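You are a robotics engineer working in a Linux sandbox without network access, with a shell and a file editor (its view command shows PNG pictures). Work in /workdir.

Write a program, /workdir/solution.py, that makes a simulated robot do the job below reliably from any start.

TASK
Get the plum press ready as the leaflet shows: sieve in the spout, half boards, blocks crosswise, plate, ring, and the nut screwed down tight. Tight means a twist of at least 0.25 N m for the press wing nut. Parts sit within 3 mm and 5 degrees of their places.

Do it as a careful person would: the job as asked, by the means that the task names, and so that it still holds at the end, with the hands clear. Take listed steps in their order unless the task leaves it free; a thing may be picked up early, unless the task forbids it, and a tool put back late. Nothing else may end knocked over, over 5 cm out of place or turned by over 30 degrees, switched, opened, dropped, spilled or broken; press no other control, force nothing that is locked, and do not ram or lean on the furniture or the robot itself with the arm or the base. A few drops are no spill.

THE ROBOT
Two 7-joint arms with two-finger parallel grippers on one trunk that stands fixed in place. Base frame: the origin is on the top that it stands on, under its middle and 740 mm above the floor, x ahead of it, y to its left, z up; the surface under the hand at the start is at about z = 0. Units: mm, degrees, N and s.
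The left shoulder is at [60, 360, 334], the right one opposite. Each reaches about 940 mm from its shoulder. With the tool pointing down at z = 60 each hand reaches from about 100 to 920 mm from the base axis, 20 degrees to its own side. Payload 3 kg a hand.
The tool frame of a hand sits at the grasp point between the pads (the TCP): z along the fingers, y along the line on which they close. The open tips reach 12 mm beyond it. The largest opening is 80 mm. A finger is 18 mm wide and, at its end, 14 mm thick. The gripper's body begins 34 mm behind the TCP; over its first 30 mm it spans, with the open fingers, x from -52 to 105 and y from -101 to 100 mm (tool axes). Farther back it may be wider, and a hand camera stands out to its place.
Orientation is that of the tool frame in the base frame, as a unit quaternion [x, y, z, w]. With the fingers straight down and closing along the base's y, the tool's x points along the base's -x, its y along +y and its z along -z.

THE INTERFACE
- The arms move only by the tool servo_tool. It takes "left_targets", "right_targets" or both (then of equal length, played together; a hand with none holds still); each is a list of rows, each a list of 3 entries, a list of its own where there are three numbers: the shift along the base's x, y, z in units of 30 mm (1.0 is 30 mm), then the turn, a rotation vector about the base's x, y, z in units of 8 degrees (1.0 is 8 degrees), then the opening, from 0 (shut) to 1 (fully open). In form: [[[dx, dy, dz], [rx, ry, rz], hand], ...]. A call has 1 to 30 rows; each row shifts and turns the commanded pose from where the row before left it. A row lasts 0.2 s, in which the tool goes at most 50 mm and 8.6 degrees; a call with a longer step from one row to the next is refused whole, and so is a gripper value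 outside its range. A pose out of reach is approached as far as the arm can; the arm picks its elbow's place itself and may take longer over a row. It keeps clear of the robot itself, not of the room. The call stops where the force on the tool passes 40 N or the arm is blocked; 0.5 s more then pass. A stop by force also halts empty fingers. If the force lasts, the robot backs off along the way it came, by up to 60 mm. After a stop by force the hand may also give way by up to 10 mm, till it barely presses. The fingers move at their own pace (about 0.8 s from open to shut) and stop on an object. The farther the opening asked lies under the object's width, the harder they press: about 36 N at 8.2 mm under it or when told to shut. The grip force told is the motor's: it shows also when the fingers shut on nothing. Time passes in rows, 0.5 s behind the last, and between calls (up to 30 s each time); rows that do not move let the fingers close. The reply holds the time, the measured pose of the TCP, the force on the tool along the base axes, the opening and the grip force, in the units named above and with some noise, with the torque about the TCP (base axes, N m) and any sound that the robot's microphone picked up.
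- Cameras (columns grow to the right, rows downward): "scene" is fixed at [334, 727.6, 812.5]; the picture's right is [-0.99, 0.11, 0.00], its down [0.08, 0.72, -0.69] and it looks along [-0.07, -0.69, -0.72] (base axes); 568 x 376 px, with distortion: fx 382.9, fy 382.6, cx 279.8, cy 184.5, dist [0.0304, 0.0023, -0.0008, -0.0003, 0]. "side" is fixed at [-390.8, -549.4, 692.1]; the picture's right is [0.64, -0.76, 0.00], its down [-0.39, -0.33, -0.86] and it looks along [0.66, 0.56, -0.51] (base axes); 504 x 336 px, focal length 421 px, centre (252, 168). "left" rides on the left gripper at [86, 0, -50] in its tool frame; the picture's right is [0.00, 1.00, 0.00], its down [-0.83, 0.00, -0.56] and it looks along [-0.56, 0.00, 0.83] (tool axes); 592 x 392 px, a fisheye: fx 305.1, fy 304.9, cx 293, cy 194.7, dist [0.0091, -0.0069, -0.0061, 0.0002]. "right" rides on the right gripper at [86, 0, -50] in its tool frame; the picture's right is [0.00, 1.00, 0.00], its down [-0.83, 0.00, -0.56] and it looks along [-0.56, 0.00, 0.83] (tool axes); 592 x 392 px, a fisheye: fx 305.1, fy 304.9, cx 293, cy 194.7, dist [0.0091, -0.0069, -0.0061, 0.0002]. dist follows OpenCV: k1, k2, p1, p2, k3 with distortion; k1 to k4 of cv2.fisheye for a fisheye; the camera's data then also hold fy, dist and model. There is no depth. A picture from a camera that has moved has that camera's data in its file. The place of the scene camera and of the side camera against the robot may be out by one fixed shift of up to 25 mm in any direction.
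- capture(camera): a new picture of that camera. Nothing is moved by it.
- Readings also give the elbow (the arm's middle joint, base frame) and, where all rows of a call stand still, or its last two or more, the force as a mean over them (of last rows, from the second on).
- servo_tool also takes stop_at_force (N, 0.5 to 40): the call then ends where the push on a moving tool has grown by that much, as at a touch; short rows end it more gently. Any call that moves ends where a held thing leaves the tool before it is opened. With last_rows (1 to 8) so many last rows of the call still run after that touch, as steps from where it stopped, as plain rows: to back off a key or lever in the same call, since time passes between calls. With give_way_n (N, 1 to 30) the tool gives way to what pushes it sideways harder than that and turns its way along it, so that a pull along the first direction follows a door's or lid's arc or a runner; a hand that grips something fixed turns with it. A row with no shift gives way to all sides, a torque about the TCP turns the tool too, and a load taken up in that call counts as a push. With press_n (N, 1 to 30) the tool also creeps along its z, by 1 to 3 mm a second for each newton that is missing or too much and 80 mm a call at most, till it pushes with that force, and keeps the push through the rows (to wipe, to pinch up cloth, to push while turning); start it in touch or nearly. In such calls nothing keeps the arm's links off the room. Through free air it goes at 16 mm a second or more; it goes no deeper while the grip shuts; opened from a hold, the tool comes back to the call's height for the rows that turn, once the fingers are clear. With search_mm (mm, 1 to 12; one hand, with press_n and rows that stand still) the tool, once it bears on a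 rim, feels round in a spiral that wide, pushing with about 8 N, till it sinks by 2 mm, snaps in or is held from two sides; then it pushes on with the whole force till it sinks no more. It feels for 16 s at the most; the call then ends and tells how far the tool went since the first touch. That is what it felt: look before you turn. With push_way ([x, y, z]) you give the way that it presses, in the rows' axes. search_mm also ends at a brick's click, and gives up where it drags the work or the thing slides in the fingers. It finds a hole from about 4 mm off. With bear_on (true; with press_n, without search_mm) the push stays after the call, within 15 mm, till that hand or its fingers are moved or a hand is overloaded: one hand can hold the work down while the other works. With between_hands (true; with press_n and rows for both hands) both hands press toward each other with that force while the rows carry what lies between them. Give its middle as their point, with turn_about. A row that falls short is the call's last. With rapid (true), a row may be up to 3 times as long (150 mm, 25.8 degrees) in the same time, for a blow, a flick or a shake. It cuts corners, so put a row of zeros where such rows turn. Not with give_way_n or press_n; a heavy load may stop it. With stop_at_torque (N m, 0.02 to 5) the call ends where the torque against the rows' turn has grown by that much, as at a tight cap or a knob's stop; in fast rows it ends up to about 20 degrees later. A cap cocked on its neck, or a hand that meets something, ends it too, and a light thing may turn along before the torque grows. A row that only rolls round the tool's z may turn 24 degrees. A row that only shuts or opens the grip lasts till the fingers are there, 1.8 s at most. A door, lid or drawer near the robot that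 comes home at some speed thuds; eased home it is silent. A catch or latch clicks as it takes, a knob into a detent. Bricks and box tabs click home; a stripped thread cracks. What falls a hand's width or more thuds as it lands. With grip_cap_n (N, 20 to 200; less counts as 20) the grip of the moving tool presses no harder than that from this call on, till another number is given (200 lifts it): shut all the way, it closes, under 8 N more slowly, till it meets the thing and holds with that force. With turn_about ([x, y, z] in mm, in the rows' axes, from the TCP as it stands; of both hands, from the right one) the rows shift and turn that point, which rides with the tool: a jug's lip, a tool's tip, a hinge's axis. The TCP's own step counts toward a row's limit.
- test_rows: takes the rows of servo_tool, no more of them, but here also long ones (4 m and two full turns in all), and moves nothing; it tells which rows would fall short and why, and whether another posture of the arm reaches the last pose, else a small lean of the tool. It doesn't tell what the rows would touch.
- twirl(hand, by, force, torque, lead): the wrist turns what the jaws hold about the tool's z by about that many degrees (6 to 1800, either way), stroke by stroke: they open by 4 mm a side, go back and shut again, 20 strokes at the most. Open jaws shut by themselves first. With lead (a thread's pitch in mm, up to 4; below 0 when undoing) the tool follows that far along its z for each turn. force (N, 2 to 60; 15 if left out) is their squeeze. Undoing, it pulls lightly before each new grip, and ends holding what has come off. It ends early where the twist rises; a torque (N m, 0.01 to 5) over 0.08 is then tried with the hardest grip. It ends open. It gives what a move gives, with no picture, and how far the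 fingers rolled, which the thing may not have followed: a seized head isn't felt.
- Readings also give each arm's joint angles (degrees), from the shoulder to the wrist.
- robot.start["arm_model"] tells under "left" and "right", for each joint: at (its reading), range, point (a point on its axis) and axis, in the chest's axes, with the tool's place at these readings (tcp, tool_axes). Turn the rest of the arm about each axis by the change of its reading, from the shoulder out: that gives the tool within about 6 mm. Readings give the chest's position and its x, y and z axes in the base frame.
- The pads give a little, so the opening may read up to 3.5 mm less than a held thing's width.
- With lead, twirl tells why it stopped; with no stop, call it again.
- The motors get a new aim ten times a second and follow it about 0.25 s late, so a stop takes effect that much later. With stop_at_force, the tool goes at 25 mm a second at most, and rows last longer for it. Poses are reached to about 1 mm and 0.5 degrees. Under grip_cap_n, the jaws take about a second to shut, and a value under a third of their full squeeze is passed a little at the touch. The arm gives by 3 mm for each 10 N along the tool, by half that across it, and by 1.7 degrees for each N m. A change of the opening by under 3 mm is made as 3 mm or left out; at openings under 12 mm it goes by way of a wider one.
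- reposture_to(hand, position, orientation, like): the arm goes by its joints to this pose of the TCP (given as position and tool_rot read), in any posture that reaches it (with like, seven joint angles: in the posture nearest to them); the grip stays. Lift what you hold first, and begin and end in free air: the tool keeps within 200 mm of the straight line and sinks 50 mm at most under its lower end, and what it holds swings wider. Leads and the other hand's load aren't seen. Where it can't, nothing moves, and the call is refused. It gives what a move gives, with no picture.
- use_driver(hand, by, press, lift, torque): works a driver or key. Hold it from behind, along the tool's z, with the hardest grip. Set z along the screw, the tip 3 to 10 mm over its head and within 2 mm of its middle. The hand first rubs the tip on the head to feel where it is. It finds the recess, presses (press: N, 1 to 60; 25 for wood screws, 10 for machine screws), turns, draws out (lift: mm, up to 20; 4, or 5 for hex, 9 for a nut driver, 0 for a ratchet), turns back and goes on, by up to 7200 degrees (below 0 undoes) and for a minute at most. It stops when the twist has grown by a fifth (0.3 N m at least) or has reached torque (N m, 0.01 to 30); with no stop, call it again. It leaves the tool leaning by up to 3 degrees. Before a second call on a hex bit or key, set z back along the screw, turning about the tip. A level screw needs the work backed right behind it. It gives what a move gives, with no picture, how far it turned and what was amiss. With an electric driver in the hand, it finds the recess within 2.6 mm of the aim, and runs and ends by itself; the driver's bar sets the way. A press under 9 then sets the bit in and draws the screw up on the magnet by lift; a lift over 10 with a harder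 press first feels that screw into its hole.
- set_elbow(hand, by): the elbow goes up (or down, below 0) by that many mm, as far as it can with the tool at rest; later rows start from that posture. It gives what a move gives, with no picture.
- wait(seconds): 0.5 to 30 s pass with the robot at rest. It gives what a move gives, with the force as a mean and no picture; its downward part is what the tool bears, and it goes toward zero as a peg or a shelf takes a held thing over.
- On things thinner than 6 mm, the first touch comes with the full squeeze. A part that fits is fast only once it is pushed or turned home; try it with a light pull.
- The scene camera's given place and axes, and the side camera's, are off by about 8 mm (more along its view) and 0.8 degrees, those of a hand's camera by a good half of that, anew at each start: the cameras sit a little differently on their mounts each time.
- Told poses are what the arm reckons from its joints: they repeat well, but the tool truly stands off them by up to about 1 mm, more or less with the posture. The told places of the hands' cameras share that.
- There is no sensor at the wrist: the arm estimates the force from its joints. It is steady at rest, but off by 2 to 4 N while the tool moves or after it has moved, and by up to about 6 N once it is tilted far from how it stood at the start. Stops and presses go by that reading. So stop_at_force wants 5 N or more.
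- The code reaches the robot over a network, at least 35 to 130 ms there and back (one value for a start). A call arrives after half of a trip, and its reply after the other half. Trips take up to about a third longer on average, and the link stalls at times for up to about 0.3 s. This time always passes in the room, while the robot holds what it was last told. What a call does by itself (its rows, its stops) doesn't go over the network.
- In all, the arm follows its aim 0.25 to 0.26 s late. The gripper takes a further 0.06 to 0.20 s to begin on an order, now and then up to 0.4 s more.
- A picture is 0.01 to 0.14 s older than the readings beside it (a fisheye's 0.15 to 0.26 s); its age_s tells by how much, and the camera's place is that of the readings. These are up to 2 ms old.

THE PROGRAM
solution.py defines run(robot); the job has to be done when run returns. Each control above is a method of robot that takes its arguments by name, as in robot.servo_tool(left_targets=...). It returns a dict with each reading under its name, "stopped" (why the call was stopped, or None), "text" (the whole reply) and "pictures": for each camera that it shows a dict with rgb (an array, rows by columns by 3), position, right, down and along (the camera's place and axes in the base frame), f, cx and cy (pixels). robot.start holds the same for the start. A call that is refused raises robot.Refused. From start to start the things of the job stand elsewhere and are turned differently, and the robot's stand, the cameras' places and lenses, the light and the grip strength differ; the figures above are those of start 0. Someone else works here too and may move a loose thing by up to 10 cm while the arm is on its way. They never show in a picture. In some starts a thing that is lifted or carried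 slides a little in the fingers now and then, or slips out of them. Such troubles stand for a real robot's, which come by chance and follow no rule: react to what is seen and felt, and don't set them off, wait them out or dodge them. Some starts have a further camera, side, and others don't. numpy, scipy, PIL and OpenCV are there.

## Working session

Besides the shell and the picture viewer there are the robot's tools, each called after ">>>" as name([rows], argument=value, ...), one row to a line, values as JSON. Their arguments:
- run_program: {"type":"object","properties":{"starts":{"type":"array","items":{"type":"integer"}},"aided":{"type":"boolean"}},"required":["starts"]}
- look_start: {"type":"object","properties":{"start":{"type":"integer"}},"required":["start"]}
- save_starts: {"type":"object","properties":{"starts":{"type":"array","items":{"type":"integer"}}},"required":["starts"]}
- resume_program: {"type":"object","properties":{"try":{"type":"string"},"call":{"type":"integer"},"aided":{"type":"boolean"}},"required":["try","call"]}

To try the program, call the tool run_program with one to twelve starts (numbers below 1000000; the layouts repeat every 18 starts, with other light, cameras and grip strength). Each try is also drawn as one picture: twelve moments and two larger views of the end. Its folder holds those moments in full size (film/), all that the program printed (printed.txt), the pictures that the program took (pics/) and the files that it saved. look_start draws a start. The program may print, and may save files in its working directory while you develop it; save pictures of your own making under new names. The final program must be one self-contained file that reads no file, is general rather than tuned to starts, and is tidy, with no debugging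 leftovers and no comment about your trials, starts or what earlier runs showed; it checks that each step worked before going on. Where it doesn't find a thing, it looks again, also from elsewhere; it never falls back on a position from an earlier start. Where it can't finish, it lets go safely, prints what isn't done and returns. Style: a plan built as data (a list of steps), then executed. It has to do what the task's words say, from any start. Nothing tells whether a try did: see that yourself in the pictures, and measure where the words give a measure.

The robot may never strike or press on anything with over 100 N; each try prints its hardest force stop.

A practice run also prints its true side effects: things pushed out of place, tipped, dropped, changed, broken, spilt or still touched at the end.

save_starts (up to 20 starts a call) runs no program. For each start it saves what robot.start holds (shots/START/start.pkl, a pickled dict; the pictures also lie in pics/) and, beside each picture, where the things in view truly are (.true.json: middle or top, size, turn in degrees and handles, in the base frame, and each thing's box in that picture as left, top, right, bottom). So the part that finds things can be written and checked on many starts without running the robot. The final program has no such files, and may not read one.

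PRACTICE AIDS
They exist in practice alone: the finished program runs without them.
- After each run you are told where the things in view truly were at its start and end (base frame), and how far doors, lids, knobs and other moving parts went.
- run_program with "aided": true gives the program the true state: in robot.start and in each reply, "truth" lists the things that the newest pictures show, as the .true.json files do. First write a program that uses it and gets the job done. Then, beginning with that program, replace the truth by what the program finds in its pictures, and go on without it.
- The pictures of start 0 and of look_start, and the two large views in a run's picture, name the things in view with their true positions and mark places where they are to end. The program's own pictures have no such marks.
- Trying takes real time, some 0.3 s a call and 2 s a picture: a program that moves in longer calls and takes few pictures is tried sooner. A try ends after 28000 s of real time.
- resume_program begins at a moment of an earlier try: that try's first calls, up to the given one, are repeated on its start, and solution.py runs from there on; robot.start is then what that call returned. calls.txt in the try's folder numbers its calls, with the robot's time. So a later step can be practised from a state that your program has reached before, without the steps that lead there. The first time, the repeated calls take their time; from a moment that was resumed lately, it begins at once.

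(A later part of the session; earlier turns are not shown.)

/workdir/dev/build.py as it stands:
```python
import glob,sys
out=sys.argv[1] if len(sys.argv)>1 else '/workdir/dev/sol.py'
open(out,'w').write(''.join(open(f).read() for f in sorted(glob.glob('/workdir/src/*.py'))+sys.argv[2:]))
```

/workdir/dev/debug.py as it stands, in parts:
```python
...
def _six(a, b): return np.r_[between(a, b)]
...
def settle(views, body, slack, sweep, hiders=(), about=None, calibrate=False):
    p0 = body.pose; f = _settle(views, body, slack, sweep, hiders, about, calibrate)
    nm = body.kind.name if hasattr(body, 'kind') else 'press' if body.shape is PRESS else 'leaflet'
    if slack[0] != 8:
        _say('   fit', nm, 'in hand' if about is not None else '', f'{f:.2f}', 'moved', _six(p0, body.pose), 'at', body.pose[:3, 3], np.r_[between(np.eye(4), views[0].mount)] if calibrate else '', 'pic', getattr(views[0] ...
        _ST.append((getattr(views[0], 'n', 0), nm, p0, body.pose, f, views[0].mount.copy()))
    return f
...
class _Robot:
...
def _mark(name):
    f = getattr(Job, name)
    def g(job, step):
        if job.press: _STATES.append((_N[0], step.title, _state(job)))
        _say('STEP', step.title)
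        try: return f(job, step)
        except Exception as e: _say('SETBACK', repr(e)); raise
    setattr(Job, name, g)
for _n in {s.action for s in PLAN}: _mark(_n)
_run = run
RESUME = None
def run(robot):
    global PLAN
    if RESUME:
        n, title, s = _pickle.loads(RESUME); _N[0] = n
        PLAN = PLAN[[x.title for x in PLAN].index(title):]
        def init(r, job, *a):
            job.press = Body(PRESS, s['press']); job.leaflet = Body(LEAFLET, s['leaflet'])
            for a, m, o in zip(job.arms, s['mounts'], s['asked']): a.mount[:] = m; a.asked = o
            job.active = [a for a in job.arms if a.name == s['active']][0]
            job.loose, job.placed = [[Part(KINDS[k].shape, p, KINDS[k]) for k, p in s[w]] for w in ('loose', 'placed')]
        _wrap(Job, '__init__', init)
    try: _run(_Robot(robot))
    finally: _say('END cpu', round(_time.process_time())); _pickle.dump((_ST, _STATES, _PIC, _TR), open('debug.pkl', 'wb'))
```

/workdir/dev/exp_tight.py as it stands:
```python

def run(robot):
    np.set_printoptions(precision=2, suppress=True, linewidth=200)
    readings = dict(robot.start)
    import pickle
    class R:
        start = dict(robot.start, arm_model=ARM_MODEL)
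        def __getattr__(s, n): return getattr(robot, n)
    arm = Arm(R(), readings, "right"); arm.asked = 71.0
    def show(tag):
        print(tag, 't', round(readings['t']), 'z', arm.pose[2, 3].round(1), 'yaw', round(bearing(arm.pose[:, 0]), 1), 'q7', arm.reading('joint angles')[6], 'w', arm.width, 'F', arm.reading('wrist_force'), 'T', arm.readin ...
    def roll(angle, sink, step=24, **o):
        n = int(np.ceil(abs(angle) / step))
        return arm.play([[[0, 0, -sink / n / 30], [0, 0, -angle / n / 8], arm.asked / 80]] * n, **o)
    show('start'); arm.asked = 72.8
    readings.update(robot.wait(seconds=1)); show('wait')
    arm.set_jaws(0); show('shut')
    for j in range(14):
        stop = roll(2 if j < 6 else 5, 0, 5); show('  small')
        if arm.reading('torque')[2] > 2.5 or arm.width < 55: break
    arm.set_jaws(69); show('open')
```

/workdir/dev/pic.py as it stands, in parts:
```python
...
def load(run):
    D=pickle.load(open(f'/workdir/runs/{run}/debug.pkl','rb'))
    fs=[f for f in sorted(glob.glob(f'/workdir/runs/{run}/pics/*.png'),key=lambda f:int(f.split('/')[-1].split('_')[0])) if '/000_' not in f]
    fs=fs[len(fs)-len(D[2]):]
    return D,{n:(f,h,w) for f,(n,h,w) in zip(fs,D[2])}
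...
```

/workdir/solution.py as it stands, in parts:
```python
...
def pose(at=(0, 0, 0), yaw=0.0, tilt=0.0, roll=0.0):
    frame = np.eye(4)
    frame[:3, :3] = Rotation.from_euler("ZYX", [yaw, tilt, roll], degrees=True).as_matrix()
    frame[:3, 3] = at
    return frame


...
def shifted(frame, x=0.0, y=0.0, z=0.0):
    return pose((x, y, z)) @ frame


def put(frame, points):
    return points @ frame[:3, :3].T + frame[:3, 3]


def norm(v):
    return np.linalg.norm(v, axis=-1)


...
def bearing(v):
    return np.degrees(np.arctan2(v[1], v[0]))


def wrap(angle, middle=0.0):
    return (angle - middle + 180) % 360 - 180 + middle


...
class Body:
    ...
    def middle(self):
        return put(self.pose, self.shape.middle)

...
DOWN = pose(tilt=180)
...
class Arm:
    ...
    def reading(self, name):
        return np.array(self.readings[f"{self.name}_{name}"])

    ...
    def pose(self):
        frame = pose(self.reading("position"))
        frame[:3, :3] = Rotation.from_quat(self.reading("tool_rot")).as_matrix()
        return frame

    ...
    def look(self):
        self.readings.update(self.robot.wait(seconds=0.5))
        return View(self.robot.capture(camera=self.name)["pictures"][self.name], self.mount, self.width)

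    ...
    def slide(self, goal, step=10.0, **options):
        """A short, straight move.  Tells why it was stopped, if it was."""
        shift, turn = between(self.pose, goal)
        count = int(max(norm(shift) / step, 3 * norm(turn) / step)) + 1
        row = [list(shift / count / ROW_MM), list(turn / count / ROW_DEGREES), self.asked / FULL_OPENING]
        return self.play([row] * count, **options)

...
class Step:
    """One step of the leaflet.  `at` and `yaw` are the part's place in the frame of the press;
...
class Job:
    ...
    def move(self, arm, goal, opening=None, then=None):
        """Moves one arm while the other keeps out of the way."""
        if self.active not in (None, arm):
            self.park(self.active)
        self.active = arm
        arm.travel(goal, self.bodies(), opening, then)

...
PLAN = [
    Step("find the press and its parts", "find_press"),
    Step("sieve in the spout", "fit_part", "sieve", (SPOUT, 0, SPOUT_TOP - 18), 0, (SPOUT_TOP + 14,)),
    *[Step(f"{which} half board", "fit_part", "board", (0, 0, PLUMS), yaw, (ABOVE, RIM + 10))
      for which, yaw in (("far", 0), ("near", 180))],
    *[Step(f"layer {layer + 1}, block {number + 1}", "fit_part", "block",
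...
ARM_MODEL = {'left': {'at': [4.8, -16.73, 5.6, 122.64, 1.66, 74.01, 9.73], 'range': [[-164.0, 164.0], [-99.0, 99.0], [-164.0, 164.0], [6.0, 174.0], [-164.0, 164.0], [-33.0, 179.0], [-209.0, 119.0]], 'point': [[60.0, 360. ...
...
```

>>> resume_program(try="014_start0", call=517)

```text
start 0: the program ran to its end; ended at 809 s after 16 calls; force stops 0; side effects: none; picture: runs/015_start0/film.png
truly, at the start (base frame, mm): half board middle [169.0, -170.0, 14.0], turned -71.0 degrees; half board middle [388.0, -116.0, 14.0], turned -73.0 degrees; notched block middle [140.0, 132.0, 11.0], turned 33.0 degrees; notched block middle [231.0, 238.0, 11.0], turned 0.0 degrees; notched block middle [224.0, 303.0, 11.0], turned 9.0 degrees; notched block middle [288.0, 172.0, 11.0], turned -15.0 degrees; notched block middle [354.0, 246.0, 11.0], turned 3.0 degrees; notched block middle [347.0, 301.0, 11.0], turned 3.0 degrees; pressure plate middle [230.0, -385.0, 11.0], turned -112.0 degrees; thrust ring middle [248.0, -282.0, 5.0], turned -82.0 degrees; juice sieve middle [291.0, -204.0, 15.0], turned -81.0 degrees; press wing nut middle [515.0, -136.0, 12.0], turned -83.0 degrees; press leaflet middle [569.0, 227.0, 133.0], turned -104.0 degrees
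truly, at the end (base frame, mm): half board middle [269.0, 0.0, 178.0], turned 91.0 degrees; half board middle [332.0, -1.0, 178.0], turned -90.0 degrees; notched block middle [300.0, -32.0, 223.0], turned -1.0 degrees; notched block middle [268.0, 0.0, 206.0], turned -90.0 degrees; notched block middle [332.0, -1.0, 206.0], turned -90.0 degrees; notched block middle [299.0, 32.0, 223.0], turned -1.0 degrees; notched block middle [301.0, -33.0, 189.0], turned 0.0 degrees; notched block middle [300.0, 32.0, 189.0], turned 0.0 degrees; pressure plate middle [300.0, 0.0, 244.0], turned -21.0 degrees; thrust ring middle [300.0, 0.0, 259.0], turned -40.0 degrees; juice sieve middle [183.0, 0.0, 99.0], turned 85.0 degrees; press wing nut middle [300.0, 0.0, 275.0], turned -58.0 degrees; enamel beaker middle [183.0, 0.0, 26.0], turned -90.0 degrees; press leaflet middle [569.0, 227.0, 133.0], turned -104.0 degrees
start t 793 z 277.8 yaw -131.8 q7 -0.3 w 72.8 F [-2.2 -0.8 -0.4] T [ 0.07  0.01 -0.07] the twist at the wrist rose to the torque asked for []
wait t 795 z 277.8 yaw -131.8 q7 -0.3 w 72.8 F [-2.3 -0.8 -0.4] T [ 0.07  0.01 -0.06]  []
shut t 797 z 277.8 yaw -131.8 q7 -0.3 w 57.8 F [-2.  -0.9 -0.3] T [ 0.42 -0.02  0.09]  []
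  small t 797 z 277.8 yaw -132.5 q7 0.3 w 57.8 F [-2.9 -2.4  0.3] T [ 0.14 -0.28  0.5 ]  []
  small t 798 z 277.8 yaw -134.5 q7 2.2 w 57.8 F [-2.2 -2.2  1. ] T [-0.22  0.09  0.45]  []
  small t 799 z 277.8 yaw -136.5 q7 4.0 w 57.8 F [-2.4 -4.2  1.4] T [0.34 0.2  0.75]  []
  small t 800 z 277.8 yaw -138.2 q7 5.8 w 57.8 F [-0.5 -2.1 -0.7] T [0.27 0.22 0.82]  []
  small t 801 z 277.7 yaw -140.2 q7 7.7 w 57.8 F [-0.6 -2.4 -0.5] T [0.45 0.4  1.01]  []
  small t 801 z 277.7 yaw -142.0 q7 9.5 w 57.8 F [-1.8 -2.  -0.5] T [0.16 0.07 0.96]  []
  small t 802 z 277.7 yaw -146.8 q7 13.9 w 57.8 F [ 1.4 -0.5  0.4] T [0.03 0.12 1.17]  []
  small t 803 z 277.7 yaw -151.6 q7 18.6 w 58.0 F [ 4.2 -0.1 -0.2] T [-0.07  0.25  1.3 ]  []
  small t 804 z 277.7 yaw -156.9 q7 23.5 w 58.5 F [1.  0.2 0. ] T [0.01 0.05 1.1 ]  []
  small t 805 z 277.6 yaw -162.1 q7 28.4 w 58.5 F [-1.6  0.1  1.4] T [-0.36 -0.21  0.69]  []
  small t 806 z 277.7 yaw -168.1 q7 33.9 w 58.0 F [0.6 0.7 1.6] T [-0.15  0.01  0.44]  []
  small t 806 z 277.6 yaw -173.6 q7 39.1 w 57.0 F [ 3.4  0.1 -0.6] T [-0.18  0.01  0.24]  []
  small t 808 z 277.5 yaw 178.9 q7 45.2 w 41.8 F [ 2.1 -6.7  2.5] T [-0.66  0.07 -0.52] stopped in row 1 (right hand): the held thing left the tool; the commanded pose is now the []
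open t 809 z 277.5 yaw 178.9 q7 45.2 w 68.8 F [-0.9  3.   0.4] T [-0.32  0.07  0.14]  []
```

```bash
cd /workdir && python - <<'E'
s=open('dev/exp_tight.py').read()
i=s.index("    show('start')")
s=s[:i]+'''    roll(-90, 0, 22.5); show('back')
    stops = 0
    for k in range(18):
        y0 = bearing(arm.pose[:, 0])
        r = robot.twirl(hand='right', by=180, force=20, torque=0.5, lead=1.75); readings.update(r); arm.asked = arm.width
        print(k, round(r['t']), arm.pose[2, 3].round(1), arm.pose[:2, 3].round(1), round(wrap(y0 - bearing(arm.pose[:, 0]), 170)), r['fingers rolled'], r['strokes'], arm.width, r['stopped'])
        if r['stopped']:
            stops += 1
            if stops == 3: break
            roll(-90, 0, 22.5)
        else: roll(-180, 0, 22.5)
'''
open('dev/exp_tight.py','w').write(s)
E
python dev/build.py solution.py tmp/model.py dev/exp_tight.py
```

```text
(no output)
```

>>> resume_program(try="012_start0", call=445)

```text
start 0: the program ran to its end; ended at 826 s after 30 calls; force stops 0; side effects: none; picture: runs/016_start0/film.png
truly, at the start (base frame, mm): half board middle [169.0, -170.0, 14.0], turned -71.0 degrees; half board middle [388.0, -116.0, 14.0], turned -73.0 degrees; notched block middle [140.0, 132.0, 11.0], turned 33.0 degrees; notched block middle [231.0, 238.0, 11.0], turned 0.0 degrees; notched block middle [224.0, 303.0, 11.0], turned 9.0 degrees; notched block middle [288.0, 172.0, 11.0], turned -15.0 degrees; notched block middle [354.0, 246.0, 11.0], turned 3.0 degrees; notched block middle [347.0, 301.0, 11.0], turned 3.0 degrees; pressure plate middle [230.0, -385.0, 11.0], turned -112.0 degrees; thrust ring middle [248.0, -282.0, 5.0], turned -82.0 degrees; juice sieve middle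 [291.0, -204.0, 15.0], turned -81.0 degrees; press wing nut middle [515.0, -136.0, 12.0], turned -83.0 degrees; press leaflet middle [569.0, 227.0, 133.0], turned -104.0 degrees
truly, at the end (base frame, mm): half board middle [269.0, 0.0, 178.0], turned 91.0 degrees; half board middle [332.0, -1.0, 178.0], turned -90.0 degrees; notched block middle [300.0, -32.0, 223.0], turned -1.0 degrees; notched block middle [268.0, 0.0, 206.0], turned -90.0 degrees; notched block middle [332.0, 0.0, 206.0], turned -90.0 degrees; notched block middle [299.0, 32.0, 223.0], turned 0.0 degrees; notched block middle [301.0, -33.0, 189.0], turned 0.0 degrees; notched block middle [300.0, 32.0, 189.0], turned 0.0 degrees; pressure plate middle [300.0, 0.0, 244.0], turned -21.0 degrees; thrust ring middle [300.0, 0.0, 259.0], turned -40.0 degrees; juice sieve middle [183.0, 0.0, 99.0], turned 85.0 degrees; press wing nut middle [300.0, 0.0, 275.0], turned -65.0 degrees; enamel beaker middle [183.0, 0.0, 26.0], turned -90.0 degrees; press leaflet middle [569.0, 227.0, 133.0], turned -104.0 degrees
back t 645 z 289.7 yaw 0.6 q7 -126.6 w 70.8 F [-0.6 -0.5 -0.2] T [0.02 0.16 0.04]  []
0 653 289.4 [299.6  -0.1] 180 180.0 2 73.0 None
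1 664 288.2 [300.6   0. ] 180 180.0 2 73.0 None
2 675 287.6 [299.4  -0.1] 181 180.0 2 73.0 None
3 685 286.3 [300.5   0.1] 181 180.0 2 73.0 None
4 696 285.3 [299.6   0.1] 180 180.0 2 73.0 None
5 707 284.4 [299.8   0.2] 180 180.0 2 73.0 None
6 718 284.2 [300.5  -0. ] 181 180.0 2 73.0 None
7 729 283.4 [298.9  -1. ] 181 180.0 2 73.0 None
8 740 283.4 [300.9   0.2] 180 180.0 2 73.0 None
9 752 283.1 [298.   -0.8] 180 180.0 2 73.0 None
10 762 282.6 [301.9   0.5] 180 180.0 2 73.0 None
11 773 282.7 [298.   -0.8] 180 180.0 2 73.0 None
12 795 278.9 [294.3  -5.2] 8 31.0 1 41.8 the grip shut on nothing
13 812 278.9 [299.4  -0.3] 42 87.0 3 63.5 the twist at the wrist rose to the torque asked for
14 826 278.3 [299.9   0.1] 2 1.0 2 73.5 the twist at the wrist rose to the torque asked for
```

```bash
cd /workdir
cat tmp/t8.py; grep -n "NOT REACHED" runs/012_start7/debug.txt | cut -c1-150 | awk -F'NOT REACHED' '{print $2}' | sort | uniq -c | sort -rn | head
```

```text
import sys; sys.path.insert(0,'/workdir/dev')
from dry import *
import cv2
Ws=pickle.load(open('/workdir/tmp/worlds.pkl','rb'))
ims=[]
for k in range(18):
    W=Ws[k]; im=np.full((420,600,3),255,np.uint8)
    def px(p): return np.c_[300-p[:,1]*.5, 400-p[:,0]*.5].astype(int)
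    bs=[(Body(PRESS,W[0]),(0,120,0)),(Body(LEAFLET,W[1]),(120,120,120)),(Body(MAST,pose()),(0,0,0)),(Body(ARM_FOOT,pose((60,360,0))),(0,0,0)),(Body(ARM_FOOT,pose((60,-360,0))),(0,0,0))]+[(Body(KINDS[n].shape,p),(0,80,200)) for n,p in W[2]]
    for b,c in bs:
        for pr in b.shape.prisms:
            pts=np.vstack([np.c_[l,np.full(len(l),z)] for l in pr.loops[:1] for z in (pr.bottom,pr.top)])
            cv2.polylines(im,[cv2.convexHull(px(put(b.pose@pr.frame,pts)).astype(np.int32))],True,c,1)
    cv2.putText(im,str(k),(5,20),0,.7,(0,0,255),2); ims.append(cv2.resize(im,None,fx=.66,fy=.66,interpolation=cv2.INTER_AREA))
cv2.imwrite('/workdir/tmp/m.png',np.vstack([np.hstack(ims[r:r+4]+[ims[0]*0]*(4-len(ims[r:r+4]))) for r in range(0,18,4)]))
      8  row 23: the arm would meet the other arm; short by 25.0 mm and 0.0 degrees; anot
      8  row 21: the arm would meet the other arm; short by 16.0 mm and 2.0 degrees; anot
```

```bash
cd /workdir && python dev/build.py && python tmp/t8.py
```

```text
(no output)
```

View /workdir/tmp/m.png

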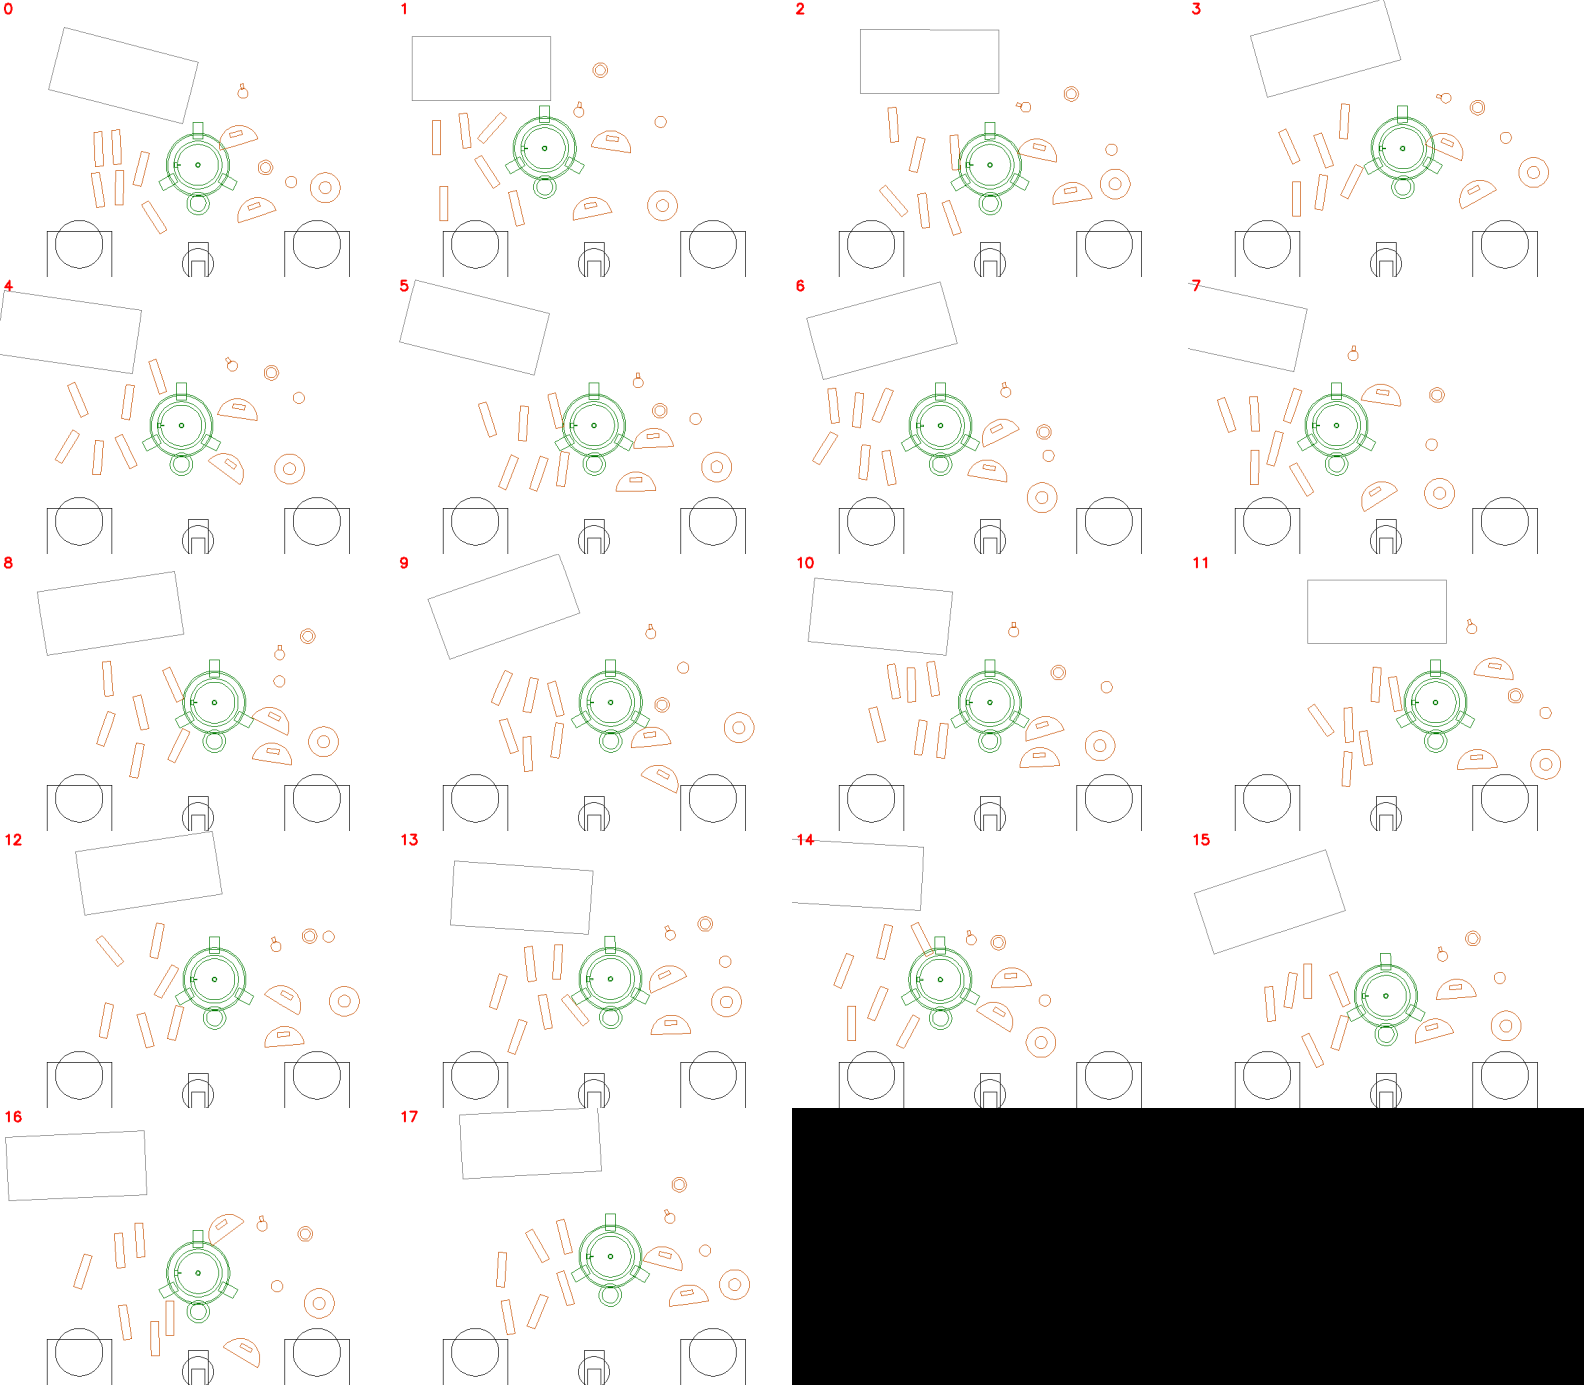

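```bash
cd /workdir && python - <<'E'
s=open('dev/debug.py').read()
s=s.replace("RESUME = None\n","RESUME = EXPERIMENT = None\n")
s=s.replace("        def init(r, job, *a):","        if EXPERIMENT: Job.experiment = EXPERIMENT; PLAN = [Step('experiment', 'experiment')] + PLAN[:getattr(EXPERIMENT, 'then', 0)]; _mark('experiment')\n        def init(r, job, *a):")
s=s.replace("    try: _run(_Robot(robot))","        robot = _Resumed(robot)\n    try: _run(_Robot(robot))")
s=s.replace("_run = run\n","""class _Resumed:
    def __init__(s, r): s.r = r; s.start = dict(r.start, arm_model=ARM_MODEL)
    def __getattr__(s, n): return getattr(s.r, n)
_run = run
""")
open('dev/debug.py','w').write(s)
E
cat > dev/resume.py <<'E'
# usage: resume.py run call [experiment.py] : builds solution.py that resumes from the last step mark at or before that call; prints the call to resume from
import sys,pickle,subprocess
run,call=sys.argv[1],int(sys.argv[2])
D=pickle.load(open(f'/workdir/runs/{run}/debug.pkl','rb'))
e=[x for x in D[1] if x[0]<=call][-1]
m=pickle.load(open('/workdir/shots/0/start.pkl','rb'))['arm_model']
open('/workdir/tmp/resume.py','w').write(f'\nARM_MODEL = {m!r}\nRESUME = {pickle.dumps(e)!r}\n')
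subprocess.run(['python','/workdir/dev/build.py','/workdir/solution.py','/workdir/dev/debug.py','/workdir/tmp/resume.py']+sys.argv[3:])
print(e[0],e[1])
E
python - <<'E'
import pickle,numpy as np
a=[pickle.load(open(f'/workdir/shots/{k}/start.pkl','rb')) for k in (0,1,5,11)]
for s in a: print(np.round(s['arm_model']['right']['point'][0],1),np.round(s['arm_model']['right']['tcp'],1),s['arm_model']['right']['at'],s['chest position'])
E
cat > dev/exp_drag.py <<'E'

def EXPERIMENT(job, step):
    def near(name, xy): return min((p for p in job.loose if p.kind.name == name), key=lambda p: norm(p.middle[:2] - xy))
    for name, xy, spot, head, tilt, way, side in (("block", (354, 246), (0, 0, 22), 40, 30, (40, 0), 0), ("block", (224, 303), (32, 0, 17), 50, 25, (0, 50), 0), ("board", (169, -170), (15, 25, 14), 30, 20, (30, -30), 1), ("plate", (230, -385), (0, 11, 21), 0, 20, (30, -30), 1)):
        arm, part = job.arms[side], near(name, xy)
        tool = pose(tilt=tilt) @ DOWN
        tool[:3, 3] = -put(tool, np.array([-9.0, 0, 12]))
        tool = pose(put(part.pose, np.array(spot)), head) @ tool
        job.move(arm, shifted(tool, z=45), 0.0)
        arm.slide(shifted(tool, z=4))
        p0 = part.pose
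        arm.slide(shifted(tool, z=-3), 2, stop_at_force=6)
        arm.slide(shifted(arm.pose, *way), 5, press_n=8, push_way=[0, 0, -1])
        print(name, arm.pose[:3, 3] - tool[:3, 3], arm.reading('wrist_force'), arm.readings['stopped'])
        arm.slide(shifted(arm.pose, z=60))
        part.pose = shifted(part.pose, *way)
        print('  ', settle([arm.look()], part, [9, 9, 0, 0, 0, 20], 20), _six(p0, part.pose))
E
python dev/resume.py 012_start0 57 dev/exp_drag.py
```

```text
[  60. -360.    0.] [ 588.8 -261.9   66.3] [5.6, -4.07, 4.77, 113.17, 0.35, 70.88, 10.21] [-0.2, -0.3, 334.0]
[  60. -360.    0.] [538.4 -28.8 133.2] [29.7, 3.67, 5.19, 94.07, -0.34, 82.33, 34.87] [-0.0, -0.1, 333.9]
[  60. -360.    0.] [ 514.  -202.4  109.9] [7.58, -14.91, 10.28, 118.17, 2.71, 76.52, 16.89] [-0.0, -0.2, 334.1]
[  60. -360.    0.] [ 323.3 -494.4   63.8] [-24.0, -49.23, -2.35, 151.05, -1.79, 78.12, -25.14] [-0.1, -0.1, 333.9]
52 sieve in the spout
```

>>> resume_program(try="012_start0", call=52)

```text
start 0: the program ran to its end; ended at 103 s after 33 calls; force stops 0; side effects: none; picture: runs/017_start0/film.png
truly, at the start (base frame, mm): half board middle [169.0, -170.0, 14.0], turned -71.0 degrees; half board middle [388.0, -116.0, 14.0], turned -73.0 degrees; notched block middle [140.0, 132.0, 11.0], turned 33.0 degrees; notched block middle [231.0, 238.0, 11.0], turned 0.0 degrees; notched block middle [224.0, 303.0, 11.0], turned 9.0 degrees; notched block middle [288.0, 172.0, 11.0], turned -15.0 degrees; notched block middle [354.0, 246.0, 11.0], turned 3.0 degrees; notched block middle [347.0, 301.0, 11.0], turned 3.0 degrees; pressure plate middle [230.0, -385.0, 11.0], turned -112.0 degrees; thrust ring middle [248.0, -282.0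, 5.0], turned -82.0 degrees; juice sieve middle [291.0, -204.0, 15.0], turned -81.0 degrees; press wing nut middle [515.0, -136.0, 12.0], turned -83.0 degrees; press leaflet middle [569.0, 227.0, 133.0], turned -104.0 degrees
truly, at the end (base frame, mm): half board middle [169.0, -170.0, 14.0], turned -71.0 degrees; half board middle [388.0, -116.0, 14.0], turned -73.0 degrees; notched block middle [140.0, 132.0, 11.0], turned 33.0 degrees; notched block middle [231.0, 238.0, 11.0], turned 0.0 degrees; notched block middle [224.0, 303.0, 11.0], turned 9.0 degrees; notched block middle [288.0, 172.0, 11.0], turned -15.0 degrees; notched block middle [431.0, 246.0, 11.0], turned 3.0 degrees; notched block middle [424.0, 302.0, 11.0], turned 3.0 degrees; pressure plate middle [230.0, -385.0, 11.0], turned -112.0 degrees; thrust ring middle [248.0, -282.0, 5.0], turned -82.0 degrees; juice sieve middle [291.0, -204.0, 15.0], turned -81.0 degrees; press wing nut middle [515.0, -136.0, 12.0], turned -83.0 degrees; press leaflet middle [589.0, 227.0, 133.0], turned -101.0 degrees; enamel beaker middle [183.0, 0.0, 26.0], turned -90.0 degrees
block [38.6  0.1 -0.1] [-4.9  0.5  7.6] None
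   0.9407407407407408 [37.9  0.2  0.   0.   0.   0. ]
experiment: the left arm has no clear way
block [40.3 -0.   0.2] [-2.2 -1.2  6.7] None
   0.9111111111111111 [39.1  0.1  0.   0.   0.  -0. ]
experiment: the left arm has no clear way
block [39.6  0.4  0.2] [-4.2  0.7  9.6] None
   0.9407407407407408 [38.3  0.3  0.   0.   0.  -0.1]
experiment: the left arm has no clear way
block [39.8  0.3  0.1] [-4.1  1.   8.9] None
   0.9037037037037037 [38.4  0.6  0.   0.   0.  -0. ]
experiment: the left arm has no clear way
experiment: the left arm has no clear way
experiment: the left arm has no clear way
experiment: the left arm has no clear way
experiment: the left arm has no clear way
Not done: experiment
```

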